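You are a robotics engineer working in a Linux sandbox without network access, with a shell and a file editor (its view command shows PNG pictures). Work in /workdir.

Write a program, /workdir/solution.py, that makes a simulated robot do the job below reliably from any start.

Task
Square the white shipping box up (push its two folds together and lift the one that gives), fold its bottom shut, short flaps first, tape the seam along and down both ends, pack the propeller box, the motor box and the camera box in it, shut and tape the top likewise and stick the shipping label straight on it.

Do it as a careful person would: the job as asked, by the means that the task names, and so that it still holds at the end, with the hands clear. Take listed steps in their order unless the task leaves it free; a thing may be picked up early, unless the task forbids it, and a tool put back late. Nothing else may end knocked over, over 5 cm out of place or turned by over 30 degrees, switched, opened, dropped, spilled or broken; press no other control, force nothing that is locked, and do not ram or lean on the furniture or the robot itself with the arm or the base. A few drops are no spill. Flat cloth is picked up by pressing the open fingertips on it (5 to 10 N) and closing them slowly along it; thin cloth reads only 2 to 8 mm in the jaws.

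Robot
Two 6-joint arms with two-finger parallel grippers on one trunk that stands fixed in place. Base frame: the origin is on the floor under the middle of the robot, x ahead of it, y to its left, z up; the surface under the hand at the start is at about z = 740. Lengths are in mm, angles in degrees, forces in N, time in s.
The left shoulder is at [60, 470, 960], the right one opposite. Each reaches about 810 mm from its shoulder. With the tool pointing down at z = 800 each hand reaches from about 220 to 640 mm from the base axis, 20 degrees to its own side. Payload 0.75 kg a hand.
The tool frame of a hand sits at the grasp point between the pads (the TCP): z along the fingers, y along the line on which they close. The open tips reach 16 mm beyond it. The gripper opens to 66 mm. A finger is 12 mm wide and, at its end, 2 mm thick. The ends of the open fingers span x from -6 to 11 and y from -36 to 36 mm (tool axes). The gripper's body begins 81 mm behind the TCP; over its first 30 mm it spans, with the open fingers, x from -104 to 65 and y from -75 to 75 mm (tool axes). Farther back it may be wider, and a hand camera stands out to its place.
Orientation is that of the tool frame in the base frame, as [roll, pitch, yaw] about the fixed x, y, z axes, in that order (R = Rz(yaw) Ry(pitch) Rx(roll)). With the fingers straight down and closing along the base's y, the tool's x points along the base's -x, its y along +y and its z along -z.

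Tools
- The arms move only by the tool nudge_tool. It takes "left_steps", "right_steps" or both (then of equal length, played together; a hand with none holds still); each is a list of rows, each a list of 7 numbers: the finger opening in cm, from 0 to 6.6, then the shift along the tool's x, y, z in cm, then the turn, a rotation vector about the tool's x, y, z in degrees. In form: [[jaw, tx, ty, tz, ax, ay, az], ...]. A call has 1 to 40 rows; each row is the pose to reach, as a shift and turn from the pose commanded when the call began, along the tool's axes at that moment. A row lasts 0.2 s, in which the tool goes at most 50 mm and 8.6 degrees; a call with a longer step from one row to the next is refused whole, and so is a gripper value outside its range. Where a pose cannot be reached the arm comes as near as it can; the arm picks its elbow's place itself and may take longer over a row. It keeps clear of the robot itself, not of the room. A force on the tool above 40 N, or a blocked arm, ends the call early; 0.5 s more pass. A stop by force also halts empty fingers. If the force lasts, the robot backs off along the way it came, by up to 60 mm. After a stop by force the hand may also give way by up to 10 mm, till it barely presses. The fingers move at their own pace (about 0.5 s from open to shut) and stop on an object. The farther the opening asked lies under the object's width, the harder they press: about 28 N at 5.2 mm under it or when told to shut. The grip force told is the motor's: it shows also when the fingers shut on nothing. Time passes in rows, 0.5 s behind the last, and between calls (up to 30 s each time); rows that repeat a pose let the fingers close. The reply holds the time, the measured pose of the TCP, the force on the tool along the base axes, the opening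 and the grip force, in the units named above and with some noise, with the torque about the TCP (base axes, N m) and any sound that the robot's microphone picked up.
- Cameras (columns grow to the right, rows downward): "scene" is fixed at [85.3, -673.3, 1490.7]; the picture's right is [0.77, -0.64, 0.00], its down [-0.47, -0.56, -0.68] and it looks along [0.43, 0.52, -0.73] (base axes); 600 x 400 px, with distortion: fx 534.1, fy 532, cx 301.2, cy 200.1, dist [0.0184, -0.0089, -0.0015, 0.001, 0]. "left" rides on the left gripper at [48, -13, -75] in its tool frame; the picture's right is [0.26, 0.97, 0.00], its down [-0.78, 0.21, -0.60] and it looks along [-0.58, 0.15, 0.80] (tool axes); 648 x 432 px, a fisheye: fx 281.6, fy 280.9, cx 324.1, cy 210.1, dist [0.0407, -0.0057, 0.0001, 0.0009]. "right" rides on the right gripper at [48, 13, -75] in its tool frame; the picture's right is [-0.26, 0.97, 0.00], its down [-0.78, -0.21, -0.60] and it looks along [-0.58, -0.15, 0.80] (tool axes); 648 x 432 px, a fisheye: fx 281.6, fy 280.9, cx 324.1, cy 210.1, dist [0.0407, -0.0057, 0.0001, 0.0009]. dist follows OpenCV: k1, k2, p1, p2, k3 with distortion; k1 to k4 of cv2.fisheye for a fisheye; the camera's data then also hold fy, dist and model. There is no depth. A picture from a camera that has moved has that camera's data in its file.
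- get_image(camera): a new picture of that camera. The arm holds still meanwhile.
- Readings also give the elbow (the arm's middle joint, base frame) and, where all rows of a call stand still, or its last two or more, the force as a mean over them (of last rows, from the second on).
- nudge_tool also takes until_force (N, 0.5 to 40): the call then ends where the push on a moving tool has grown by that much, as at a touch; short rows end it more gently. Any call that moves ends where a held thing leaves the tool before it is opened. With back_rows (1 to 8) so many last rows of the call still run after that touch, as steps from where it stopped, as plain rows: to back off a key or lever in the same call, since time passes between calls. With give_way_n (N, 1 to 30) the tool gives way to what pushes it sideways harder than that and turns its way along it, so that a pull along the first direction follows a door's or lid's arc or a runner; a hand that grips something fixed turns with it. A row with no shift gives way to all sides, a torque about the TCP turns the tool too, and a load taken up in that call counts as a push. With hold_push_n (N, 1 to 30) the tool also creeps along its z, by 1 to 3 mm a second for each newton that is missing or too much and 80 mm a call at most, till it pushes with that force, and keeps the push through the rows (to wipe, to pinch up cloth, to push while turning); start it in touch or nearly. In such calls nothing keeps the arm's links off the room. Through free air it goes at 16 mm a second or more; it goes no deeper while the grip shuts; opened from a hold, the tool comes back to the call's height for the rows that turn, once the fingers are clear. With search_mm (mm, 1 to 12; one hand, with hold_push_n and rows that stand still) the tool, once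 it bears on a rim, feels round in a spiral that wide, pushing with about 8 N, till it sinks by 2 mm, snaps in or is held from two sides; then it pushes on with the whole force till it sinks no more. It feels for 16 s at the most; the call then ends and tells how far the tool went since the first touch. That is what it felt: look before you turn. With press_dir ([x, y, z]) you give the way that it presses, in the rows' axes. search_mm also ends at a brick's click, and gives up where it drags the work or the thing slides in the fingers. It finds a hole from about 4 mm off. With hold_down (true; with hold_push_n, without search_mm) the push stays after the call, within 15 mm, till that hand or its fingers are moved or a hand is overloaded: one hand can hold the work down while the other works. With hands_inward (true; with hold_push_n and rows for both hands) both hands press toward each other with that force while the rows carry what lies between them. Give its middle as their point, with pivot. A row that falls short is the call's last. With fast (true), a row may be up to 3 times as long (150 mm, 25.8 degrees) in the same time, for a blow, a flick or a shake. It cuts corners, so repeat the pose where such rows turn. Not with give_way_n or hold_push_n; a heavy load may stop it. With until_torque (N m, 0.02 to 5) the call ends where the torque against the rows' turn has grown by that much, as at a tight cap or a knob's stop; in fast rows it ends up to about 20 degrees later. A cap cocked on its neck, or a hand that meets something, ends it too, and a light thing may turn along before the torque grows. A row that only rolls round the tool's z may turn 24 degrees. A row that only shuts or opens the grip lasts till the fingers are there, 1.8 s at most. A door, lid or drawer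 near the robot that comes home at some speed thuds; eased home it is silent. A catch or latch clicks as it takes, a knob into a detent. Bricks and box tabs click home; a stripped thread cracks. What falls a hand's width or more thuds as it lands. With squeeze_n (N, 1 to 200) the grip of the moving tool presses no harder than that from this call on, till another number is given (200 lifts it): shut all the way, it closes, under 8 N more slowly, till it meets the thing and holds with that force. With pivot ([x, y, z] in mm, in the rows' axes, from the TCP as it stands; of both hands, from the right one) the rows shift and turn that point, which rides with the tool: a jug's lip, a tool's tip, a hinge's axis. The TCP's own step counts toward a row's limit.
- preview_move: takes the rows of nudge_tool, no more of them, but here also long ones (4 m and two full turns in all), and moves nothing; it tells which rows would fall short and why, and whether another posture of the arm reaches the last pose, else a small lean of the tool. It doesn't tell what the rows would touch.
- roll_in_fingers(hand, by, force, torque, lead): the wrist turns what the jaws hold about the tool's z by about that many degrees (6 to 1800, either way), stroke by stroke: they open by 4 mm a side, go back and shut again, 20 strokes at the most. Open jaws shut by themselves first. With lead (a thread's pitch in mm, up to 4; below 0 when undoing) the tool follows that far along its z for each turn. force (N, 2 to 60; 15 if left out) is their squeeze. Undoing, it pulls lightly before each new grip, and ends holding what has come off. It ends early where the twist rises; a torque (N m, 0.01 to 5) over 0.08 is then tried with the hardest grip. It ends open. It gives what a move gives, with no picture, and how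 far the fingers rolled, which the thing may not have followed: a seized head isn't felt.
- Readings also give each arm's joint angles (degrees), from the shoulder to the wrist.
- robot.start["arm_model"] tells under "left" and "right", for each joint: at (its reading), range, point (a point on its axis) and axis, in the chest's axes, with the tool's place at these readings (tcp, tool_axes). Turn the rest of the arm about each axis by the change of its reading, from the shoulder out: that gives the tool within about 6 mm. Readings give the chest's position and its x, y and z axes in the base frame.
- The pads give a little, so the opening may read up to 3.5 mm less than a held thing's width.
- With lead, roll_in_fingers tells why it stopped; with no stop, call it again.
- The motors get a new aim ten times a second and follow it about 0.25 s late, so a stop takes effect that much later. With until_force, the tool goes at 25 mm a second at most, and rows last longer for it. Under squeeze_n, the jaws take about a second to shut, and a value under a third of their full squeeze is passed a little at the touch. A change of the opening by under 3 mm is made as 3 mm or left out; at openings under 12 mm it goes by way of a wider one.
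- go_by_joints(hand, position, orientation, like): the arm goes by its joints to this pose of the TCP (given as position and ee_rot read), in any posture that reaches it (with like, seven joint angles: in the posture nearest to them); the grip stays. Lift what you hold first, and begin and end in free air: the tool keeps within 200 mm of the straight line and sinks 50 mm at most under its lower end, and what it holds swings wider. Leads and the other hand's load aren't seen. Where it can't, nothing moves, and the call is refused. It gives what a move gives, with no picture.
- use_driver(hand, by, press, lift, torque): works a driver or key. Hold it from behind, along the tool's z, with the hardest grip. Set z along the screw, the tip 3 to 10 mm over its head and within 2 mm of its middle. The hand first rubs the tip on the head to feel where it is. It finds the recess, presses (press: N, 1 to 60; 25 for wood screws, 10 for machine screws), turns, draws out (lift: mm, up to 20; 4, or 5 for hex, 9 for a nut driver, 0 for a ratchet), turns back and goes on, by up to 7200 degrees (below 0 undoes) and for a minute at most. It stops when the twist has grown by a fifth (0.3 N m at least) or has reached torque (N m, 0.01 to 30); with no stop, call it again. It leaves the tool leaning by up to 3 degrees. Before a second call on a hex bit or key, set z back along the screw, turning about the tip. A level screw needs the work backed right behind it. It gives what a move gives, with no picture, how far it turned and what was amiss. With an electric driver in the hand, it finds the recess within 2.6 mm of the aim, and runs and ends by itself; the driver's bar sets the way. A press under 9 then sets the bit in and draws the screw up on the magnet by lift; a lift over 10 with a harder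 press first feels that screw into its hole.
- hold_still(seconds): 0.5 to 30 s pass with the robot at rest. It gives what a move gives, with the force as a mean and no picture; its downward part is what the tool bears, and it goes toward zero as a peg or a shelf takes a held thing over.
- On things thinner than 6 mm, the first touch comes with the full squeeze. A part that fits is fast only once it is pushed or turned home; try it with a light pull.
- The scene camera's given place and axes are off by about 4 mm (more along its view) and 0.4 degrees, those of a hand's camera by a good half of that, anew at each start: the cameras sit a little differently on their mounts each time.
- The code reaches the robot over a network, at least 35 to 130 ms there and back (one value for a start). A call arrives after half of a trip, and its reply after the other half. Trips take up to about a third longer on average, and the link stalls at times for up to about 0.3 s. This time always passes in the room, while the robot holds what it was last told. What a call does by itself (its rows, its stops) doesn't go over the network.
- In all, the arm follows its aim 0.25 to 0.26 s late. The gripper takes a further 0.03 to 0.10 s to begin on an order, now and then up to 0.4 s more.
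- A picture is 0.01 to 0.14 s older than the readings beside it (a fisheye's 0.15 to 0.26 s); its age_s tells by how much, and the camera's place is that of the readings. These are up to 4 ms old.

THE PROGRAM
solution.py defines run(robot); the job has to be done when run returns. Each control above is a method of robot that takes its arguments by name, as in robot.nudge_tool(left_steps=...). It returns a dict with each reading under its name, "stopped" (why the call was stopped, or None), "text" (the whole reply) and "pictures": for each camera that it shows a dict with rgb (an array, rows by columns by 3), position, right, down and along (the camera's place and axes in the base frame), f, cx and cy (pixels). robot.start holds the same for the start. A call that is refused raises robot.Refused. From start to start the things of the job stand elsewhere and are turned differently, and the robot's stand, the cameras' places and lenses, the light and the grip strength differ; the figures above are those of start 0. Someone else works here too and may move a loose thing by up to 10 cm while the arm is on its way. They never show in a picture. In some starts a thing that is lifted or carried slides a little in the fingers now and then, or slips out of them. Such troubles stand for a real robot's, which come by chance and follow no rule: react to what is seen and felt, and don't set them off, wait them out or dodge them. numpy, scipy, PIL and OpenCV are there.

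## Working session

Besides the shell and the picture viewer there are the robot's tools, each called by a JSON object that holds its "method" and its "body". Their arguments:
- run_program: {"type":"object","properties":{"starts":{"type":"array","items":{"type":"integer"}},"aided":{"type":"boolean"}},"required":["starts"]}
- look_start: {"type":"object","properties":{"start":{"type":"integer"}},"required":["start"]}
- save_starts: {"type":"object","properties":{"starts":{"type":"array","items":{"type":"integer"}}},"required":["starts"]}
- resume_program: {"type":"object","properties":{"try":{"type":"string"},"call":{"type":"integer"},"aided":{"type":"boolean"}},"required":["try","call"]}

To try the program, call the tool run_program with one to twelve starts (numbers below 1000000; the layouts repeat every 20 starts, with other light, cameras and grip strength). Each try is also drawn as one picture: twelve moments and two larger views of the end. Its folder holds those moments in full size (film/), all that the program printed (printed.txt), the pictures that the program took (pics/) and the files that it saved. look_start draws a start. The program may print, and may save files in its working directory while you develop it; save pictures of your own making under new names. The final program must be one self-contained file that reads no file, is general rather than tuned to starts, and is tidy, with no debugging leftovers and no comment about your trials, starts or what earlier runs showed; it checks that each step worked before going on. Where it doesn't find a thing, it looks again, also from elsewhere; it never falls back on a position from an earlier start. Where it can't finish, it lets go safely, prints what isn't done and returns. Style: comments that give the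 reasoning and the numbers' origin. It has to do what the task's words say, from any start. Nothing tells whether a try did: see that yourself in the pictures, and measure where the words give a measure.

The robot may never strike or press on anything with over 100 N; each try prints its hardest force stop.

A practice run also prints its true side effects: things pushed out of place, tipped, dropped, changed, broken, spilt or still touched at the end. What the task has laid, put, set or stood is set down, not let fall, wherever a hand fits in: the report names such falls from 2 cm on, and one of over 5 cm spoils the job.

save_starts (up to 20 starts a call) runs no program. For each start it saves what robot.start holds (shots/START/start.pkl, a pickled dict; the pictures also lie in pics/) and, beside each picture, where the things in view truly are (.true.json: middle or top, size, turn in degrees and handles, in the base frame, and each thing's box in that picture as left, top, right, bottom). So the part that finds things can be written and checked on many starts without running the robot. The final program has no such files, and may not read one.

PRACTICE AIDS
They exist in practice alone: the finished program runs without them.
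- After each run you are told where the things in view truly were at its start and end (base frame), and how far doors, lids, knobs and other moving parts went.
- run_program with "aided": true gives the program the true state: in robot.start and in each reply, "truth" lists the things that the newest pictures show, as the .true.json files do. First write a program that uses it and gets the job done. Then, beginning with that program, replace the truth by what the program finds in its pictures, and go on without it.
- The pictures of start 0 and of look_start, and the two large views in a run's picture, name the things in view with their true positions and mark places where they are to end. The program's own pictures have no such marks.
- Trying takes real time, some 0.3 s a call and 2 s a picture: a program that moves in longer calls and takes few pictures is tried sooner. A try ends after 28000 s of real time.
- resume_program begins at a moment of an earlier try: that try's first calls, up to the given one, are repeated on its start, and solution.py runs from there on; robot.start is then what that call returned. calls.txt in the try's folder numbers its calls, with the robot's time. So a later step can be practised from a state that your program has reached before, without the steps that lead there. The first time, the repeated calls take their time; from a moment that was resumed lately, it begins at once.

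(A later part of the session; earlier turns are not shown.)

```bash
cd /workdir && cat final/6acts.py
```

```text
# ---------------------------------------------------------------------------------------------------------------
# Actions. Each gives orders to `bot`, the real one or a rehearsal of it. Its last arguments are the ways in which
# it can be done. Without a target, one that moves the box is rehearsed no farther than its setting out.
# Side +1 is the left hand's, side -1 the right hand's.

# A hand that has nothing to do waits here, high and far out, with its camera toward the work.
REST = {"left": pose([250, 400, 1080], axes_zx(lean(-50, 25), -rz(-50) @ X)),
        "right": pose([270, -470, 1080], axes_zx(lean(50, 25), -rz(50) @ X))}


def both(function, *arguments):
    return {"left": function(1, *arguments), "right": function(-1, *arguments)}


def pick(bot, thing, hand, grasp):
    """Takes a thing from the table. `grasp` is the tool's pose in the thing's frame."""
    def above(height):
        return {hand: shifted(thing.frame() @ grasp, height * Z)}

    bot.jaws(**{hand: min(OPEN, thing.width + 18)})
    bot.travel(**{other(hand): REST[other(hand)]})
    shots = bot.arrive(thing, **above(75))
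    bot.move(**above(45), step=10)
    bot.settle(hand)
    bot.check(thing, [hand], shots)
    bot.move(**above(0), step=10)
    bot.settle(hand)
    lifted = [thing.frame() @ T @ grasp for T in thing.ascent(grasp)]
    bot.grip(**{hand: 0})
    bot.hold(hand, thing, grasp)
    bot.move(**{hand: lifted}, step=12, turn=4)


def put(bot, thing, hand, grasp, place):
    """Lays the thing down with its frame at `place`. For the last few mm the arm no longer bears its weight."""
    grasp, place = bot.hold(hand, thing, grasp), shifted(place, -thing.sunk * Z)
    *low, near, high = (place @ T for T in thing.ascent(grasp))
    bot.travel(**{hand: high @ grasp})
    # It may have slid on the way. If it has turned between the pads again, it will turn back as it touches down.
    grasp = pose(bot.hold(hand, thing, grasp)[:3, 3], grasp[:3, :3])
    bot.move(**{hand: near @ grasp}, step=12)
    bot.settle(hand)
    bot.move(**{hand: [T @ grasp for T in low[::-1]]}, step=10, turn=4)
    bot.release(hand)
    bot.move(**{hand: place @ grasp}, step=3)
    bot.grip(**{hand: min(OPEN, thing.width + 18)})
    bot.move(**{hand: shifted(place @ grasp, 70 * Z)}, step=12)


def slide(bot, box, target, left_way, right_way):
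    """Slides the flat box over the table between the fingertips. Each way begins with their place along the fold.

    The left hand, which has far to reach, leans with shut fingers; the right one's stand upright and keep the fold down.
    """
    def at_fold(side, ground, out, height):
        if side > 0:
            along, slant, azimuth, spin = left_way
            point = [along, LONG / 2 + 3 + 3 * cos(spin) + out, height + 1.5]
            return ground @ tip_at(point, lean(azimuth, slant), -rz(azimuth + spin) @ X, 3.5 + 5.5 * cos(spin))
        along, slant, facing = right_way
        point = [along, -LONG / 2 - SHORT * cos(box.corner) - out, SHORT * sin(max(box.corner - 4, 0)) + height]
        return ground @ tip_at(point, lean(90, slant), -facing * Y, 3.5 - 5.5 * facing)

    start, end = box.ground(), (target or box).ground()
    bot.jaws(left=0, right=OPEN)
    bot.arrive(box, **both(at_fold, start, 10, 50))
    bot.move(**both(at_fold, start, 10, 8), step=10)
    bot.settle(*HANDS, tolerance=1.5)
    bot.move(**both(lambda side: [at_fold(side, start, out, -0.5) for out in (10, 0)]), step=3)
    way = [blend(start, end, s) for s in (0, 0, *np.linspace(0, 1, 7))]
    bot.move(**both(lambda side: [at_fold(side, ground, 0, -0.5) for ground in way]), step=8, turn=2, push=both(lambda side: -Z), squeeze=6)
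    for ground in way[4::2]:
        bot.sweep(moved(ground @ inv(start), box.balls()))
    bot.move(**both(lambda side: [at_fold(side, end, 8, height) for height in (2, 20)]), step=5)
    bot.move(**both(at_fold, end, 10, 60))


def open_up(bot, box):
    """Pushes the folds together and lifts the right one, which gives, along its arc till the box is square.

    A push above or below a fold's crease keeps the box shut. So each fingertip, 11 mm wide, is pressed on the table and
    leans till its leading corner is at the crease, 3 and 7 mm up. As the left wall rises, the left hand leans out of its way.
    """
    ground = box.ground()

    def left(corner, out=0, height=-1):
        slant = np.interp(corner, [20, 80], [17, 52])
        return ground @ tip_at([0, LONG / 2 + 11 * cos(slant) + 3 * sin(corner) + out, height], lean(-90, slant), Y, 9)

    def right(corner, out=0, height=-1):
        radius, slant = np.interp(corner, [0, 30, 60], [SHORT, SHORT - 2, SHORT - 10]), np.interp(corner, [10, 40], [37, 28])
        y = -LONG / 2 - radius * cos(corner) - CARD * sin(corner) - out
        return ground @ tip_at([0, y, height + 11 * sin(slant) + radius * sin(corner)], lean(90, slant), -Y, -2)

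    def swing(first, last, **how):
        corners = np.linspace(first, last, int((last - first) / 4) + 2)
        bot.move(left=[left(corner) for corner in corners], right=[right(corner) for corner in corners], **how)

    def pushing(force, *down):
        return both(lambda side: -force * side * ground[:3, 1] - down[side < 0] * Z)

    bot.jaws(left=OPEN, right=OPEN)
    bot.arrive(box, left=left(0, 13, 45), right=right(0, 13, 45))
    bot.move(left=left(0, 12, 6), right=right(0, 12, 6), step=10)
    bot.settle(*HANDS, tolerance=1.5)
    bot.move(left=[left(0, 9), left(0)], right=[right(0, 9), right(0)], step=3, push=pushing(0, 5, 3))
    bot.move(left=[left(0)] * 3, right=[right(0)] * 3, push=pushing(21, 5, 3))
    swing(0, 10, push=pushing(21, 5, 0))
    swing(10, 26, push=pushing(12, 3, 0))
    swing(26, 92, wait=10)
    for corner in (10, 50, 92):
        bot.sweep(box.at(corner=corner).balls())
    # The box drives the soft left arm back a little.
    bot.sweep(moved(left(92, 15), HAND_BALLS))
    bot.move(right=[right(corner) for corner in range(88, 20, -4)] + [right(24, 25), right(24, 25, 60)])
    bot.move(left=left(92, 6, 60), step=12)


def stand_up(bot, box, target, facing):
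    """Scoops up the upper bottom flap, pinches it, and turns the box bottom up in the air; dragged, it would fall flat."""
    rise, half = CARD + SHORT * sin(box.corner), LONG_HINGE + FLAP
    far_edge = box.ground() @ pose([half, -SHORT / 2 * cos(box.corner), 0])

    def at_flap(edge, tipped, slant, opening):
        """The lower pad, 28 mm from its end, is at the flap's edge while the box is tipped about `edge`."""
        R = axes_zx(lean(0, slant), -facing * Y)
        return edge @ pose(ry(tipped) @ [-2 * half, 0, rise + 2 * (opening == 0)] - R @ [3.5, facing * opening / 2, -12], R)

    scoop = at_flap(far_edge, 0, 45, OPEN)
    bot.jaws(right=OPEN)
    bot.travel(left=REST["left"])
    bot.arrive(box, right=shifted(scoop, far_edge[:3, :3] @ [-38, 0, 20]))
    bot.settle("right", tolerance=2)
    bot.move(right=[shifted(scoop, far_edge[:3, :3] @ [-10, 0, 0])] + [at_flap(far_edge, a, 45 + a / 3, OPEN) for a in range(0, 26, 3)], step=6)
    bot.jaws(right=0)
    bot.move(right=at_flap(far_edge, 32, 58, 0), wait=3)
    end = target.ground() @ pose([-CARD - SHORT / 2 * sin(box.corner), 0, 0]) if target else far_edge
    way = [(shifted(blend(far_edge, end, s), 25 * Z), 32 + 58 * s) for s in np.linspace(0, bool(target), 8)]
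    bot.move(right=[at_flap(edge, a, 90 - a, 0) for edge, a in way], step=10)
    for edge, a in way[::2]:
        bot.sweep(moved(edge @ pose(R=ry(a)) @ inv(far_edge), box.balls()))
    if target:
        down = shifted(at_flap(end, 90, 0, 0), -Z)
        bot.move(right=down, step=5)
        bot.grip(right=40)
        bot.move(right=shifted(down, 60 * Z))


def carry(bot, box, target, bend, slants):
    """Carries the box by its upright short flaps. By turning them it bends the corners to `bend` on the way, if given."""
    def at_flap(side, rim, corner, lift):
        R = rz(corner - 90)
        return rim @ pose(side * (LONG / 2 * Y + R @ (CARD / 2 * Y)) + (45 + lift) * Z, R @ axes_zx(lean(0, slants[side < 0]), -X))

    start, end = box.rim(), (target or box).rim()
    way = [(blend(start, end, s), box.corner) for s in np.linspace(0, 1, 7)]
    if bend:
        way += [(end, corner) for corner in (*np.linspace(box.corner, bend, 14), *[bend] * 4, *np.linspace(bend, target.corner, 8))]
    bot.jaws(left=40, right=40)
    bot.arrive(box, **both(at_flap, *way[0], 56))
    bot.settle(*HANDS, tolerance=2)
    bot.move(**both(at_flap, *way[0], 0), step=12)
    bot.grip(left=0, right=0)
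    bot.move(**both(at_flap, *way[0], 12), step=6)
    bot.move(**both(lambda side: [at_flap(side, rim, corner, 12) for rim, corner in way]), step=20)
    for rim, corner in way[3::3]:
        bot.sweep(box.at(*rim[:2, 3], heading(rim[:, 0]), corner).balls())
    bot.move(**both(at_flap, *way[-1], -1), step=4)
    bot.grip(left=36, right=36)
    bot.move(**both(at_flap, *way[-1], 56), step=15)


def crease(bot, box, opening, slants):
    """Folds the short flaps in and pinches each against its wall. Bent that far, they spring back to about level."""
    rim = box.rim()

    def astride(side, inward, height):
        """The inner fingertip's place, from the flap's hinge, while the jaws are open."""
        point = [20, side * (LONG / 2 - inward + OPEN / 2), SHORT_HINGE - LONG_HINGE + height]
        return rim @ tip_at(point, lean(0, slants[side < 0]), -X)

    def arc(side):
        return [astride(side, 52 * sin(a) - np.interp(a, [0, 60, 90], [20, 8, 6]), 52 * cos(a) + CARD * sin(a)) for a in np.arange(0, 91, 7.5)]

    inward = (OPEN + opening) / 2 - CARD
    bot.jaws(left=OPEN, right=OPEN)
    bot.arrive(box, **both(astride, -32, 90))
    bot.settle(*HANDS, tolerance=2)
    bot.move(**both(astride, -32, 55))
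    bot.move(**both(arc))
    bot.move(**both(astride, inward, -38), step=8)
    bot.grip(left=opening, right=opening)
    bot.move(**both(astride, inward, -38), wait=4)
    bot.grip(left=OPEN, right=OPEN)
    bot.move(**both(astride, inward, 90), step=15)


def fold(bot, box, swings):
    """Folds both long flaps down at once, so that the pushes cancel. They spring back half way."""
    rim = box.rim()

    def on_flap(side, a, out=0):
        off = np.interp(a, [-35, 0, 60, 90], [11, 8, 6, CARD]) + out
        point = [side * (SHORT / 2 - 60 * sin(a) + off * cos(a)), 0, 60 * cos(a) + off * sin(a)]
        azimuth = 90 + 90 * side + swings[side < 0]
        return rim @ tip_at(point, lean(azimuth, np.interp(a, [-35, 0, 90], [52, 42, 52])), -rz(azimuth) @ X, 0)

    def against(side, a):
        return rim[:3, :3] @ vec(-side * cos(a), 0, -sin(a)) * np.interp(a, [-30, 0, 30, 90], [0, 4, 7, 9])

    first = min(0, *box.flaps.value[2:])
    bot.jaws(left=0, right=0)
    bot.arrive(box, **both(on_flap, first, 24))
    bot.settle(*HANDS, tolerance=2)
    bot.move(**both(on_flap, first, 3))
    for last in (20, 55, 86):
        bot.move(**both(lambda side: [on_flap(side, a) for a in np.linspace(first, last, 7)]), push=both(against, last), wait=3)
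        first = last
    bot.move(**both(lambda side: [on_flap(side, a) for a in range(80, 19, -10)] + [on_flap(side, 20, 20)]))


# The jaws hold the handle next to the roll, near the gun's centre of weight. They lean toward its head as far as the
# table allows: so the arm reaches both ends of the box, and the pads have enough of the handle's length for even a weak
# grip to bear the roller's pressure. The plain grasp serves only to move the gun about.
GUN_GRASP, PLAIN_GUN_GRASP = pose([-42, -17, 2], axes_zx(lean(0, 46), X)), pose([-40, -17, 4], axes_zx(-Z, -X))


def topple(bot, gun, slant, spin):
    """Pushes over a gun that stands on edge, so that it lies on its plate. It tips by itself after 25 degrees.

    Pushed level, it only slides; so the fingertip rises with it on an arc about the plate's lower edge.
    """
    azimuth = heading(-gun.frame()[:3, 2])
    x, y, z = apply(gun.frame(), [35, 7, -26])
    edge = pose([x, y, TABLE], rz(azimuth))

    def at_roll(angle, out=0, up=0):
        return edge @ tip_at(ry(angle) @ [-52 - out, 0, z - TABLE + 25] + up * Z, lean(0, slant), rz(spin) @ X)

    bot.jaws(right=0)
    bot.travel(left=REST["left"], right=at_roll(0, 22, 60))
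    bot.move(right=[at_roll(0, 22)] + [at_roll(angle) for angle in range(0, 51, 10)] + [at_roll(50, up=60)], step=6)


def heave(bot, gun, target, along, facing, slant, drag):
    """Raises the gun by the handle till it hangs, and lays it down as `target`. It turns between the pads meanwhile, so it
    can change sides. The head is dragged by `drag` if the arm does not reach over it.

    The pads' friction holds the hanging gun some 15 degrees off plumb. It has to lean the new way before it touches down.
    """
    def at_handle(lying, angle, slant=0, drag=0, up=0):
        frame = lying.frame()
        R = rz(heading(frame[:, 0])) @ ry(-slant) @ axes_zx(-Z, facing * np.sign(frame[2, 2]) * X)
        T = frame @ lying.raised(angle, drag * (1 - cos(angle)))
        bot.sweep(moved(T, gun.own_balls))
        return pose(apply(T, [along, -17, 0]) + up * Z - R @ [3.5, 0, 8], R)

    bot.jaws(right=44)
    bot.travel(left=REST["left"])
    bot.arrive(gun, right=at_handle(gun, 0, slant, up=75))
    bot.settle("right")
    bot.move(right=at_handle(gun, 0, slant), step=10)
    bot.grip(right=0)
    bot.move(right=[at_handle(gun, 75 * s, slant * (1 - s), drag, 40 * (s == 1)) for s in np.linspace(0.1, 1, 10)], step=15)
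    if target:
        bot.bear("right", gun, inv(gun.frame() @ gun.raised(75)) @ at_handle(gun, 75))
        bot.travel(right=at_handle(target, 75, up=40))
        bot.move(right=at_handle(target, 75, 42, up=40))
        bot.release("right")
        bot.move(right=[at_handle(target, 75 * s, 20 + 22 * s) for s in np.linspace(1, 0, 10)], step=15)
        bot.grip(right=44)
        bot.move(right=at_handle(target, 0, 20, up=70), step=12)


def tape(bot, box, gun, steepest, swing):
    """Rolls the tape up one end, along the seam and down the other end, while the left hand keeps the flaps shut.

    Tape sticks where the roller presses with some 6 N. The gun is always drawn, never pushed, or it would jam.
    """
    rim = box.rim()

    def roller(y, z, pitch):
        """At pitch 0 the handle points up; with more it leans the way that the gun goes."""
        return rim @ pose([0, y, z], np.column_stack([-Z, -Y, -X]) @ rz(pitch)) @ pose(-gun.tip) @ grasp

    def roller_at():
        return apply(inv(rim) @ bot.pose("right") @ inv(grasp), gun.tip)

    def roll(rows):
        """Each row holds the roller's axis (y, z), the gun's pitch, the push (y, z) and the length of a step."""
        for y, z, pitch, push_y, push_z, step in rows:
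            bot.move(right=roller(y, z, pitch), push={"right": rim[:3, :3] @ [0, push_y, push_z]}, step=step, turn=3, wait=int(abs(push_y) > 6))

    def along_wall(side, first, last):
        """Feels for an end wall and rolls along it, harder each time until tape is heard to rip off the roll."""
        nonlocal grasp
        for push in (8, 9.5, 11):
            roll([(side * 132, *first, 0, 0, 4), (side * 121, *first, -side * 7, 0, 4)])
            inside = roller_at()[1] - side * 5
            roll([(inside, *first, -side * push, 0, 4)])
            if abs(roller_at()[1]) < 100:
                raise Hindered("the box gives way to the tape gun")
            bot.listen()
            roll([(inside, *last, -side * push, -side * 3, 4)])
            if bot.heard("rip"):
                return
            roll([(side * 132, *last, 0, 0, 5)])
            grasp = checked_grasp()
        raise Hindered("the tape does not stick to the box's end")

    def along_lid(rows):
        bot.listen()
        roll(rows)
        if not bot.heard("rip") or bot.heard("snap"):
            raise Hindered("the tape does not stick to the seam")

    def on_seam(height):
        return rim @ tip_at([0, 85, height], lean(-90, 38), Y, -2)

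    def beside_seam(height):
        return rim @ tip_at([62, 10, height], lean(180 + swing, 48), rz(swing) @ X, -2)

    def checked_grasp():
        held = bot.hold("right", gun, GUN_GRASP)
        if (np.array(gap(held, GUN_GRASP)) > [12, 13]).any():
            raise Hindered("the tape gun has slid in the fingers")
        return held

    grasp = checked_grasp()
    bot.jaws(left=62)
    bot.arrive(box, left=on_seam(85))
    bot.move(left=on_seam(62))
    bot.settle("left")
    bot.move(left=on_seam(25), step=8, push={"left": -14 * Z})
    bot.jaws(left=40)
    bot.move(left=on_seam(CARD), step=5, push={"left": -20 * Z})
    bot.travel(right=roller(-150, -42, -10))
    grasp = checked_grasp()
    bot.move(right=roller(-150, -42, -10))
    bot.settle("right")
    along_wall(-1, (-42, -10), (0, -5))
    along_lid([(-120, 16, 8, 5, 0, 4), (-110, 16, 15, 2, -2, 4), (-105, 12, 17, 3, -7, 4), (-62, 12, 20, 3, -7, 5)])
    # The tape now holds the flaps, and the left hand clears the seam. It goes on holding the box down.
    bot.move(left=on_seam(30), step=8)
    bot.jaws(left=30)
    bot.move(left=beside_seam(40))
    bot.move(left=beside_seam(CARD), step=8, push={"left": -20 * Z})
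    # The gun rocks in the jaws by 4 degrees either way. So the roller rides 5 mm higher on the lid than is read, and
    # once it has dropped over the far edge, which is felt for, it hangs 10 mm lower and farther out.
    along_lid([(85, 11, 25, 3, -8, 6), (104, 8, 55, 2, -8, 6)])
    level = roller_at()[2]
    for y in range(108, 144, 4):
        roll([(y, 8, 55, 0, -8, 2)])
        if roller_at()[2] < level - 5:
            break
    along_wall(1, (-2, steepest), (-48, steepest))
    # Drawn away from the box, the tape tightens over the blade and is cut.
    roll([(132, -48, steepest, 0, 0, 5), (130, -20, steepest, 0, 0, 3), (134, 30, 45, 0, 0, 5), (134, 110, 25, 0, 0, 8)])
    bot.move(left=beside_seam(40), step=12)


class Clasp:
    """Both hands on opposite walls, pressing toward each other. The right one's shut fingers bear the box, but only with a
    corner, so they are swung to the side. The left one's slide on the wall and just back it.
    """

    def __init__(self, bot, half, force, tilt, swing, facing=1):
        self.bot, self.half, self.force, self.tilt, self.swing, self.facing = bot, half, force, tilt, swing, facing

    def poses(self, frame, out=0):
        # Shut fingers form a wedge. Unless they meet the wall at 37 degrees or more, their side touches it and twists the box.
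        slant = max(45, np.degrees(np.arcsin(sin(37) / cos(self.swing))))
        return {"left": frame @ tip_at([self.half + out + 5.5 * sin(self.tilt), 0, 0], lean(180, 90 - self.tilt), self.facing * Z),
                "right": frame @ tip_at([-self.half - out - 3, 0, 0], lean(self.swing, slant), -Z)}

    def move(self, frames, share=1, step=8):
        for poses in map(self.poses, frames):
            self.bot.move(**poses, squeeze=share * self.force, step=step, turn=5)
            wanted, found = (gap(at["left"], at["right"])[0] for at in (poses, {h: self.bot.pose(h) for h in HANDS}))
            if found < wanted - 14:
                raise Hindered("the box is not between the hands")

    def take(self, box, frame, opening):
        self.bot.jaws(left=opening, right=0)
        self.bot.arrive(box, **self.poses(frame, 25))
        self.bot.settle(*HANDS)
        self.bot.move(**self.poses(frame), step=5)
        for share in (1 / 3, 2 / 3, 1):
            self.move([frame], share)

    def set_down(self, frame):
        low = shifted(frame, -3 * Z)
        self.move([low], step=4)
        # Shut fingers can cling to the wall and draw the box after them.
        self.bot.jaws(right=12)
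        self.bot.move(**{h: [T] * 4 for h, T in self.poses(low).items()})
        self.bot.move(**self.poses(frame, 25), step=6)


def flip(bot, box, aside, *way):
    """Turns the box over in its place. Lifted below its centre of weight, it rolls over its flaps and comes to hang upright.

    The fingertips take it 25 mm below that centre and `aside` of it. Up to 5 mm aside, friction would keep it from tipping.
    """
    def at(height, y=aside):
        return box.ground() @ pose([0, y, height])

    # With the joints' friction, 18 N just stays under the force stop.
    clasp = Clasp(bot, SHORT / 2 + CARD, 18, *way)
    clasp.take(box, at(87), 24)
    for roll in range(20, 270, 30):
        bot.sweep(moved(at(min(87 + 2 * roll, 150)) @ pose(R=rx(roll)) @ inv(at(87)), box.balls()))
    # If it hangs askew, its low edge lands first. It is then laid down about that edge.
    clasp.move([at(height) for height in (105, 120, 135, 150, 165)] + [at(130, -25), at(112, -12), at(101, -5)])
    clasp.set_down(at(93, 0))


def shove(bot, box, target, turn, *way):
    """Carries the box between the hands, by its long walls or (turn 90) by its ends, once its flaps give no hold."""
    # Flared flaps would be in the way of hands at the long walls.
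    turn = 90 if box.flaps.value.min() < -10 else turn
    start, end = (b.rim() @ pose(-28 * Z, rz(turn)) for b in (box, target or box))
    clasp = Clasp(bot, (LONG / 2 if turn else SHORT / 2) + CARD, 13, *way)
    clasp.take(box, start, OPEN)
    frames = [shifted(blend(start, end, s), 9 * Z) for s in np.linspace(0, 1, 7)]
    clasp.move(frames)
    for T in frames[2::2]:
        bot.sweep(moved(T @ inv(start), box.balls()))
    clasp.set_down(end)


def flare(bot, box, slants):
    """Bends the long top flaps outward, where they stay at some 30 degrees: between upright ones no hand fits in."""
    rim = box.rim()

    def astride(side, x, height):
        return rim @ tip_at([side * (x + OPEN / 2), 0, height + 2], lean(-90 * side, slants[side < 0]), side * Y)

    def swing(first, last, force):
        angles = np.linspace(first, last, 6)
        bot.move(**both(lambda side: [astride(side, SHORT / 2 + 55 * sin(a), 55 * cos(a)) for a in angles]),
                 push=both(lambda side: rim[:3, :3] @ vec(side * cos(last), 0, -sin(last)) * force), wait=2)

    bot.jaws(left=OPEN, right=OPEN)
    bot.arrive(box, **both(astride, 60, 98))
    bot.settle(*HANDS, tolerance=2)
    bot.move(**both(astride, 60, 55), step=12)
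    bot.move(**both(astride, 72, 55), step=6)
    swing(0, 34, 8)
    swing(34, 68, 8)
    bot.sweep(box.at(flaps=[0, 0, -70, -70]).balls())
    swing(68, 15, 0)
    bot.move(**both(astride, 85, 98))


def ware_grasp(ware, turn, slant=22, off=None, skew=0):
    """From above, across the ware's width; as given, it is the grasp for packing."""
    point = [ware.slot[4] if off is None else off, 0, ware.size[2] / 2 - 3]
    return pose(R=rz(turn)) @ pose(point, rz(skew) @ axes_zx(lean(0, slant), -X))


def stow(bot, box, ware):
    """Sets the ware in the left hand down in its slot."""
    x, y, turn, roll, _ = ware.slot

    def above(height):
        # High up the left arm does not reach the far end, so the ware goes there as it sinks.
        place = [x, np.interp(height, [120, 180], [y, 24]), 2 * CARD + ware.size[2] / 2 - ware.sunk + height]
        return box.ground() @ pose(place, rx(-roll) @ rz(turn - 90 * round(heading(grasp[:, 2]) / 90))) @ grasp

    grasp = bot.hold("left", ware, ware_grasp(ware, 0))
    bot.arrive(box, left=above(180))
    grasp = bot.hold("left", ware, grasp)
    bot.move(left=[above(180), above(120), above(100)], step=12)
    bot.settle("left")
    bot.move(left=above(3 + ware.width / 2 * sin(roll)), step=8)
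    bot.release("left")
    bot.grip(left=ware.width + 10)
    bot.move(left=[above(120), above(180)], step=15)


def label_grasp(skew, bend):
    """The fingertips are 14 mm in from the free end. They point `skew` off the label's length and `bend` down against it."""
    R = ry(bend) @ rz(skew) @ axes_zx(X, -Y)
    return pose(vec(-43, -0.3 * skew, 0) - R @ [3.5, 0, 16], R)


def peel(bot, label, skew):
    """Pinches the label's free end and peels it off upward. It then hangs 15 degrees below the fingers' line."""
    def at_label(back, *shift):
        return label.frame() @ shifted(label_grasp(skew, 18), shift) @ pose(-back * Z)

    bot.jaws(left=24)
    bot.travel(right=REST["right"])
    bot.arrive(label, left=at_label(35, 0, 0, 0))
    for back in (25, 0):
        bot.move(left=at_label(back, 0, 0, 0), step=5)
        bot.settle("left")
    bot.grip(left=0)
    bot.move(left=[at_label(0, x, 0, z) for x, z in ((0, 12), (3, 30), (10, 55), (20, 85), (20, 130))], step=4)
    bot.hold("left", label, label_grasp(skew, -15))


LABEL_X = 32.0    # on the lid's half at +x; its edge stays 8 mm from the lid's


def stick(bot, box, label, skew, swing):
    """Sets the label's far end on the lid and lowers the rest about it; the right hand holds it down and rubs it on."""
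    lid = box.rim() @ pose([LABEL_X, 0, 5.5], rz(-90))

    def lowered(angle, dip, back=0, up=0):
        """The label's line slopes by `angle` down to its far end, the fingers' line by `dip`."""
        root = pose(vec(57 - 100 * cos(angle) - back, 0, 100 * sin(angle) + up), ry(dip + 15))
        return lid @ root @ pose([43, 0, 0]) @ grasp

    def pressing(x, height):
        return lid @ tip_at([x, 0, height], lean(180 + swing, 25), rz(swing) @ X)

    def press(x):
        bot.move(right=pressing(x, 15), step=10)
        bot.move(right=pressing(x, -1), step=4, push={"right": -8 * Z})

    grasp = bot.hold("left", label, label_grasp(skew, -15))
    bot.jaws(right=50)
    bot.arrive(box, left=lowered(36, 20, up=40), right=pressing(95, 50))
    # The pinched end is stiff for 24 mm beyond the fingertips. Pressed onto the lid, it is levered against the lower
    # finger and sticks there for good; so the fingers stay flat and stop 11 mm above the lid.
    for angle in (36, 30, 22, 14, 8):
        bot.move(left=lowered(angle, np.interp(angle, [8, 36], [26, 20])), step=4)
        bot.settle("left")
    bot.move(left=lowered(4.5, 26), step=2)
    bot.release("left")
    press(20)
    bot.jaws(left=12)
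    bot.move(left=[lowered(4.5, 26, 1)] * 3 + [lowered(2, 31, 3), lowered(2, 31, 52, 1)], step=3)
    bot.move(left=lowered(2, 31, 77, 57))
    for last, x in zip((20, 48, -10, -30), (48, -10, -30, -50)):
        bot.move(right=pressing(last, 15), step=6)
        press(x)
    bot.move(right=[pressing(-50, 15), pressing(0, 70)], step=10)
```

```bash
cd /workdir && cat final/7look.py final/8plan.py
```

```text
# ---------------------------------------------------------------------------------------------------------------
# Looking

# Joint angles from which the hand cameras see the whole mat. They are spread over the postures that the job needs,
# so that each joint's zero error shows, and they keep 100 mm above the table.
SURVEY = {
    "left": [(-16, 21, 112, -89, 81, -38), (-21, 12, 104, -67, 60, -105), (-54, 38, 56, -2, 91, -95), (-67, 38, 65, 17, 87, 7),
             (-39, 43, 50, -41, 91, 40), (-84, 55, 46, 63, 96, 125), (-90, 25, 86, 65, 40, 146), (-91, 8, 116, 69, 64, 90),
             (-54, -6, 131, -18, 19, 87)],
    "right": [(-24, -22, 135, 34, 90, -54), (-23, -17, 144, 62, 49, 104), (-5, 16, 114, 60, 84, 70), (60, 48, 41, 5, 80, 136),
              (61, 10, 109, -10, 34, 12), (68, -26, 152, -66, 36, -10), (45, 34, 74, -9, 111, -49), (70, 50, 52, -45, 113, -135),
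              (97, 22, 104, -67, 78, -118)]}
OVERVIEW = {"left": [pose([300, 300, 1040], ry(200)), pose([370, 130, 1050], ry(180))],
            "right": [pose([360, -500, 1040], ry(195)), pose([370, -200, 1060], ry(180))]}
# Until they are found: where things may lie on the table, and where the leaflet may stand at the nearest.
UNSEEN_THINGS = [block([500, 0, 780], [700, 1600, 100]), block([547, -150, 871], [10, 1260, 282], ry(20)), block([800, -150, 870], [410, 1260, 280])]
# A thing counts as seen if the pictures have edges along this share of its outline; chance gives less than half of it.
# With the second share, no better fit is sought.
SEEN, SURE = 0.4, 0.6


class Looker(Mover):
    """Adds the cameras, and with them the knowledge of where the things are."""

    def __init__(self, robot):
        super().__init__(robot)
        self.mounts = {h: inv(arm.told) @ told_pose(robot.start["pictures"][h]) for h, arm in self.arms.items()}
        # How far each camera sits off its given place.
        self.seats = {"scene": Unknown([4, 4, 6, 0.4, 0.4, 0.4]), **{h: Unknown([2, 2, 3.5, 0.25, 0.25, 0.25]) for h in HANDS}}
        self.wares = [Ware("propeller box", (140, 44, 30), YELLOW, (0, -40, 180, 10, 38)),
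                      Ware("motor box", (52, 52, 40), RED, (41, 24, 0, 3, 0)),
                      Ware("camera box", (70, 48, 34), BLUE, (-32, 24, 180, 3, 8))]
        self.box, self.gun, self.label = Box(), Gun(), Label("label")
        self.feeder, self.leaflet = Feeder("label feeder"), Leaflet("leaflet")
        self.mat, self.doubted = None, []

    def shoot(self, camera):
        picture = self.robot.get_image(camera=camera)["pictures"][camera]
        T, seat, arm = told_pose(picture), self.seats[camera], self.arms.get(camera)
        if arm:
            q = arm.q = ik(camera, T @ inv(self.mounts[camera]))
        # The other arm cannot hide what a hand holds from that hand's camera.
        balls = np.vstack([true_balls(a, a.q, a.opening) for a in ([arm] if arm and arm.held else self.arms.values())])
        if arm:
            return Shot(picture, lambda: arm.pose_at(q) @ self.mounts[camera] @ nudged(seat.value), [arm.errors, seat], balls)
        return Shot(picture, lambda: T @ nudged(seat.value), [seat], balls)

    def others(self, thing):
        return [t for t in self.things if t is not thing]

    def tour(self):
        """Pictures of the whole mat, from all those survey postures that are free."""
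        shots = []
        self.travel(**REST)
        for h in HANDS:
            for T in OVERVIEW[h] + [fk(h, q) for q in SURVEY[h]]:
                if not self.things or self.rehearse(self.space(), 20, lambda bot: bot.travel(**{h: T})).room > 20:
                    self.travel(**{h: T})
                    shots.append(self.shoot(h))
            self.travel(**{h: REST[h]})
        return shots + [self.shoot("scene")]

    def survey(self):
        """Finds all things, and from them the errors of the arms and the cameras."""
        self.fixed, shots = UNSEEN_THINGS, []
        errors = [arm.errors for arm in self.arms.values()] + list(self.seats.values())
        things = [*self.wares, self.box, self.gun, self.label]
        for _ in range(2):
            shots += self.tour()
            rough_fit(shots, self.wares, errors)
            # The boxes, which both hands see, correct the arms so far that the rest can be found.
            for group in (things[:4], things):
                for thing in [thing for thing in (*group, self.leaflet) if thing.met < SURE]:
                    twins = list(seek(shots, thing))
                    for twin in twins:
                        fit(shots, [twin])
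                    thing.become(max(twins, key=lambda twin: twin.met))
                fit(shots, group, [self.leaflet], errors)
            missing = [thing.name for thing in things if thing.met < SEEN]
            if not missing:
                break
        else:
            raise GiveUp("cannot find the " + ", ".join(missing))
        fit(shots, [self.leaflet], things, reaches=WIDE)
        self.feeder.where.expect(self.label.where.value)
        self.things = [*things, self.feeder, self.leaflet]
        cells = np.stack(np.meshgrid(np.arange(100, 900, 10), np.arange(-800, 520, 10), TABLE), axis=3)[:, :, 0]
        kinds = np.array([shot.kind_at(shot.pixels(cells.reshape(-1, 3)).reshape(*cells.shape[:2], 2)) for shot in shots])
        green = (kinds == MAT).sum(axis=0) > 1 + 0.5 * (kinds != UNSEEN).sum(axis=0)
        green = cv2.morphologyEx(green.astype(np.uint8), cv2.MORPH_OPEN, np.ones((4, 4), np.uint8))
        self.mat = cv2.convexHull(cells[green > 0][:, :2].astype(np.float32))
        # Other work, all of it low, lies a hand's width beyond both ends of the mat.
        self.fixed = [block([500, y, TABLE], [1000, 1000, 80]) for y in (self.mat[:, 0, 1].min() - 570, self.mat[:, 0, 1].max() + 570)]

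    def inside_mat(self, points):
        """How far inside the mat's edge the outermost point is. The mat ends where the table does."""
        return min(cv2.pointPolygonTest(self.mat, (float(p[0]), float(p[1])), True) for p in points)

    def viewpoint(self, hand, target, azimuth):
        """A free pose from which the hand's camera looks past the fingers at the target, about toward `azimuth`."""
        space, plain = self.space(), (0, -20, 20, -45, 45)
        stands = [(elevation, *rest) for elevation, swings in ((48, plain), (60, plain), (40, (-60, 60)), (75, plain))
                  for rest in itertools.product((430, 370, 310), swings, (1, -1))]
        for elevation, distance, swing, up in stands:
            sight = lean(azimuth + swing, 90 - elevation)
            T = pose(target - distance * sight, axes_zx(sight, np.cross(up * Z, sight)) @ rx(-7)) @ inv(self.mounts[hand])
            if self.rehearse(space, 25, lambda bot: bot.travel(**{hand: T})).room > 25:
                return T
        return REST[hand]

    def views(self, targets, azimuths=(-60, 105)):
        """Pictures from all cameras; each hand looks at its target."""
        self.jaws(**{h: OPEN for h, arm in self.arms.items() if not arm.held})
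        self.travel(**{h: self.viewpoint(h, *aim) for h, *aim in zip(HANDS, targets, azimuths)})
        return [self.shoot(camera) for camera in self.seats]

    def look(self, thing, *guesses):
        """Looks at a thing from both sides and takes the state that fits best. Gives the pictures.

        The guesses are copies of the thing, the likeliest first. Unless one fits well, they are sought all over the mat, at
        last from many more places.
        """
        guesses, others, found = guesses or thing.guesses(), self.others(thing), []
        thing.become(guesses[0])
        thing.lost = True
        shots = self.views([thing.frame()[:3, 3]] * 2)
        # A thing that may have fallen over has many ways to fit by half, and none that fits as well as it did.
        for effort, enough in enumerate((SURE, SURE, 0.3) if thing.stances else (SURE, SEEN, SEEN)):
            if effort == 2:
                shots, guesses = shots + self.tour(), [*guesses, *thing.leanings()]
            for guess in guesses:
                for twin in seek(shots, guess) if effort else [guess.at()]:
                    fit(shots, [twin], others, reaches=WIDE)
                    found += [(twin, 10 * (guess is guesses[0]))] * int(twin.met > min(enough, SEEN))
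            if any(twin.met > enough for twin, _ in found):
                best, _ = max(found, key=lambda pair: self.evidence(shots, pair[0], others) + pair[1])
                thing.become(best)
                thing.lost = False
                return shots
        raise GiveUp(f"cannot find the {thing.name}")

    def evidence(self, shots, guess, others):
        """Sight lines through the guess count against it where they show the mat, and for it where only it could hide the mat."""
        count = 200 * guess.met
        for shot in shots:
            eye, kind, through = shot.frames()[0][:3, 3], shot.kind[2::4, 2::4].ravel(), shot.covered_by([guess])
            hiding = shot.sight[through & ~shot.covered_by(others) & (kind != MAT) & (kind != UNSEEN) & (shot.sight[:, 2] < 0)]
            count += sum(self.inside_mat([eye + line * (TABLE - eye[2]) / line[2]]) > 0 for line in hiding) - np.sum(through & (kind == MAT))
        return count

    def arrive(self, thing, **poses):
        self.travel(**poses)
        return self.check(thing, [*poses] + ["scene"] * (thing is self.box))

    def check(self, thing, cameras, earlier=()):
        """Checks that a thing is still there, and gives the pictures. A small thing's place is measured anew from them."""
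        shots, guess = [*earlier, *map(self.shoot, cameras)], thing.at()
        fit(shots, [guess], self.others(thing))
        far, turned = gap(guess.frame(), thing.frame())
        if thing is self.box:
            # Either sign alone misleads: the hands hide much of the outline, and card in the shade looks as green as the mat.
            suspect = (guess.met < 0.25 or far > 8 or turned > 4) and share(shots, thing.inner_points(), MAT) > 0.04
        else:
            suspect = guess.met < SEEN or far > 15
            thing.become(thing.at() if suspect else guess)
        # An alarm is followed by a better look. If that found the thing in its place, the alarm is not raised again.
        if suspect and all((np.array(gap(T, thing.frame())) > [7, 3]).any() for T in self.doubted):
            self.doubted.append(thing.frame())
            raise Hindered(f"the {thing.name} seems to have been moved")
        return shots

    def hold(self, hand, thing, grasp):
        """Checks that the hand holds the thing, and gives the grasp as the hand's camera shows it."""
        on_table = not thing.holder
        self.bear(hand, thing, grasp)
        arm, shot = self.arms[hand], self.shoot(hand)
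        if thing is self.label:
            # Its glue keeps it from sliding. It shows only its edge to this camera, but the feeder has to be bare.
            left_behind = thing.at()
            fit([shot], [left_behind])
            if left_behind.met > 0.6:
                thing.set_free()
                raise Hindered("the label is still on its feeder")
            return grasp
        for droop in (0, -12, 12, -24, 24):
            thing.slip.expect([0, 0, 0, 0, droop, 0])
            fit([shot], [thing], reaches=WIDE)
            if thing.met > 0.5:
                break
        # What seems to be a shift or turn that the jaws forbid is an error of the camera.
        thing.taken_by(arm, nudged(thing.slip.value * [1, 0, 1, 0, 1, 0] * (thing.met > 0.5)) @ thing.in_hand)
        # If it seems to be sunk into the table, the hand is higher than reckoned and has to set it down lower.
        thing.sunk = thing.height - thing.frame()[2, 3] if on_table else thing.sunk
        return inv(thing.in_hand)


# ---------------------------------------------------------------------------------------------------------------
# Planning. The arms reach little, so each stage of the work has its own place, found by rehearsing it there.
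# An order is (space, action, arguments...); the space holds what the action must not touch.

AMPLE, FAIR, SCANT = 16.0, 8.0, -4.0    # room that ends a search; that needs no better place; that will do at a pinch

# The ways in which an action can be done, the plainest first.
WAYS = {
    slide: [((along, *left), right) for along in (0, -45, 45, -90) for left in ((36, -90, 90), (24, -90, 90), (40, -60, 0), (40, -30, 0))
            for right in ((0, 0, 1), (0, 0, -1), (0, -12, 1), (45, 0, 1))],
    stand_up: [(1,), (-1,)],
    carry: [(slants,) for slants in itertools.product((0, 20, -20), repeat=2)],
    crease: [(slants,) for slants in itertools.product((12, 22, 2), repeat=2)],
    fold: [(swings,) for swings in itertools.product((35, 50, 20), repeat=2)],
    topple: list(itertools.product((15, 40, -10), (0, 180, 90, 270))),
    heave: [(along, facing, slant, drag) for along in (-120, -80) for drag in (0, 100, 200) for slant in (0, 25, -25) for facing in (-1, 1)],
    tape: list(itertools.product((66,), (0, 25, -25))),
    flip: list(itertools.product((50, 40), (-30, -45))),
    shove: [(*way, facing) for facing in (1, -1) for way in itertools.product((0, 90), (55, 42, 65), (-30, -45, 30))],
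    flare: [(slants,) for slants in itertools.product((12, 24, 0), repeat=2)],
    stick: [(0,), (-30,), (30,)],
}


class Planner(Looker):
    def __init__(self, robot):
        super().__init__(robot)
        self.handling, self.scant = self.box, SCANT

    def best(self, need, space, action, *arguments):
        """The rehearsal of an order's roomiest way, or None if no way has more room than `need`."""
        best = None
        for way in WAYS.get(action, [()]):
            rehearsal = self.rehearse(space, need, action, *arguments, *way)
            if rehearsal.room > need:
                best, need = rehearsal, rehearsal.room + 2
                best.way = way
                if need > AMPLE:
                    break
        return best

    def room(self, need, orders):
        """The least room that the orders have, or `need` if they have no more than that."""
        least = AMPLE
        for order in orders:
            best = self.best(need, *order)
            if not best:
                return need
            least = min(least, best.room)
        return least

    def way(self, action, thing, *arguments, touching=()):
        if thing.lost:
            raise Hindered(f"it is not known where the {thing.name} is")
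        best = self.best(self.scant, self.space([thing, *touching]), action, thing, *arguments)
        if not best:
            raise NoRoom(f"no room to {action.__name__.replace('_', ' ')} the {thing.name}")
        return best.way

    def do(self, action, thing, *arguments, touching=()):
        action(self, thing, *arguments, *self.way(action, thing, *arguments, touching=touching))

    def take(self, thing, *how):
        self.handling = thing
        self.do(pick, thing, *how)

    def lay(self, thing, place):
        """A thing that has turned in the fingers may have to be laid down farther from the robot."""
        order = put, thing, thing.holder.hand, inv(thing.in_hand)
        places = (shifted(place, x * X) for x in (0, 30, 60, 90))
        self.do(*order, next((T for T in places if self.best(self.scant, self.space(), *order, T)), place))
        self.handling = self.box

    def cleared(self):
        """The space that the box would have if the wares were out of its way."""
        return self.space([self.box, *self.wares])

    def room_for(self, work, box, need=-99):
        """The room of the orders that `work` gives for this box. A corner may stand out over the table's edge a little."""
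        support = self.inside_mat(box.footing()) + 62
        return min(support, self.room(need, work(box))) if support > need else need

    def site(self, work, model, around, transport, *details):
        """A copy of `model` at the place where `work` has most room and to which `transport` can bring the box.

        A coarse grid is searched from `around` outward, then the best place is improved by random steps.
        """
        space, box = self.cleared(), self.box
        start = self.best(self.scant, space, transport, box, None, *details)
        if not start:
            return None
        # Getting there need be no roomier than setting out.
        allowance = 2 + max(0, AMPLE - start.room)
        best, most, scale = model.at(*around), -60, vec(3, 3, 1)

        def places():
            grid = vec(*itertools.product(range(-6, 7), range(-5, 6), range(-3, 4))) * 9 * scale
            yield from around + grid[np.linalg.norm(grid / scale, axis=1).argsort()]
            for reach in np.geomspace(8, 1.5, 250):
                yield best.where.value[:3] + reach * scale * self.chance.normal(size=3)

        for place in places():
            there = model.at(*place)
            need = most + 0.5
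            room = self.room_for(work, there, need)
            way = room > need and self.best(max(need - allowance, min(need, self.scant)), space, transport, box, there, *details)
            if way:
                best, most = there, min(room, way.room + allowance * (way.room > self.scant))
                if most >= AMPLE:
                    break
        return best if most > self.scant else None

    def grasps(self, space, need, ware, hand="left", slants=(22,), offs=(None,), skews=(0,)):
        """The ways (hand, grasp) to pick up the ware with more room than `need`, the roomiest and plainest first."""
        turns = range(0, 360, 90 if ware.size[0] == ware.width else 180)
        ways = [(hand, ware_grasp(ware, turn, slant, off, skew)) for skew in skews for off in offs for slant in slants for turn in turns]
        rooms = [min(self.rehearse(space, need, pick, ware, *way).room, AMPLE) for way in ways]
        return [ways[k] for k in np.argsort(np.negative(rooms), kind="stable") if rooms[k] > need]

    def any_grasps(self, space, ware):
        """A few ways for each hand. Odd grasps are taken only where plain ones have little room."""
        end = (ware.size[0] - 46) / 2
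        plain, odd = ((0, 22, 40), (0,)), ((0, 22, 40, -20, 55), (0, end, -end))
        # Set more askew, or farther from the ware's near end, a finger would come down on its edge.
        askew = (0, 22, 40, 55), (-end,), (14, -14)
        for need, variety in [(FAIR, plain), *itertools.product((FAIR, 3, self.scant), (odd, askew))]:
            yield [way for hand in HANDS for way in self.grasps(space, need, ware, hand, *variety)[:3]]

    def clear(self, orders, box):
        """Parks the wares that lie in the way of the orders, or that could not be picked up once the box is like `box`."""
        swept = np.vstack([balls for order in orders for balls in self.best(-np.inf, *order).swept])
        for _ in range(2 * len(self.wares)):
            if not any(self.park(ware, swept, box) for ware in self.wares if not ware.packed):
                return

    def park(self, ware, swept, box):
        """Moves the ware, if need be, to a place on the far left from which it can be packed. Tells whether it did."""
        now, then = self.space([ware]), self.space([ware, self.box], [box])
        low = swept[swept[:, 2] - swept[:, 3] < TABLE + 60]

        def merit(x, y, *_):
            clearance = (np.hypot(low[:, 0] - x, low[:, 1] - y) - low[:, 3]).min(initial=999) - ware.size[0] / 2
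            return min(clearance, AMPLE) + 0.2 * y

        packable = self.grasps(then, 0, ware)
        if packable and Space(ware.blocks()).gap(swept) > FAIR:
            return False
        least = merit(*ware.where.value) + 10 if packable else -np.inf
        spots = [spot for spot in itertools.product(range(230, 520, 20), range(-60, 440, 20)) if self.inside_mat([spot]) > 20]
        spots = sorted((spot for spot in spots if merit(*spot) > least), key=lambda spot: -merit(*spot))
        for ways in self.any_grasps(now, ware):
            # What only the right hand can take, it may just pass on to the left one.
            spaces = [then] + [now] * all(hand == "right" for hand, _ in ways)
            for space, spot, turn in itertools.product(spaces if ways else [], spots, range(0, 360, 45)):
                there = ware.at(*spot, turn)
                if self.inside_mat(there.solids()[0][0]) < 0 or now.gap(moved(there.frame(), ware.own_balls)) < 20:
                    continue
                for way in ways:
                    if self.rehearse(now, AMPLE, put, ware, *way, there.frame()).room > AMPLE and self.grasps(space, FAIR, there):
                        self.take(ware, *way)
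                        self.lay(ware, there.frame())
                        return True
        return False
```

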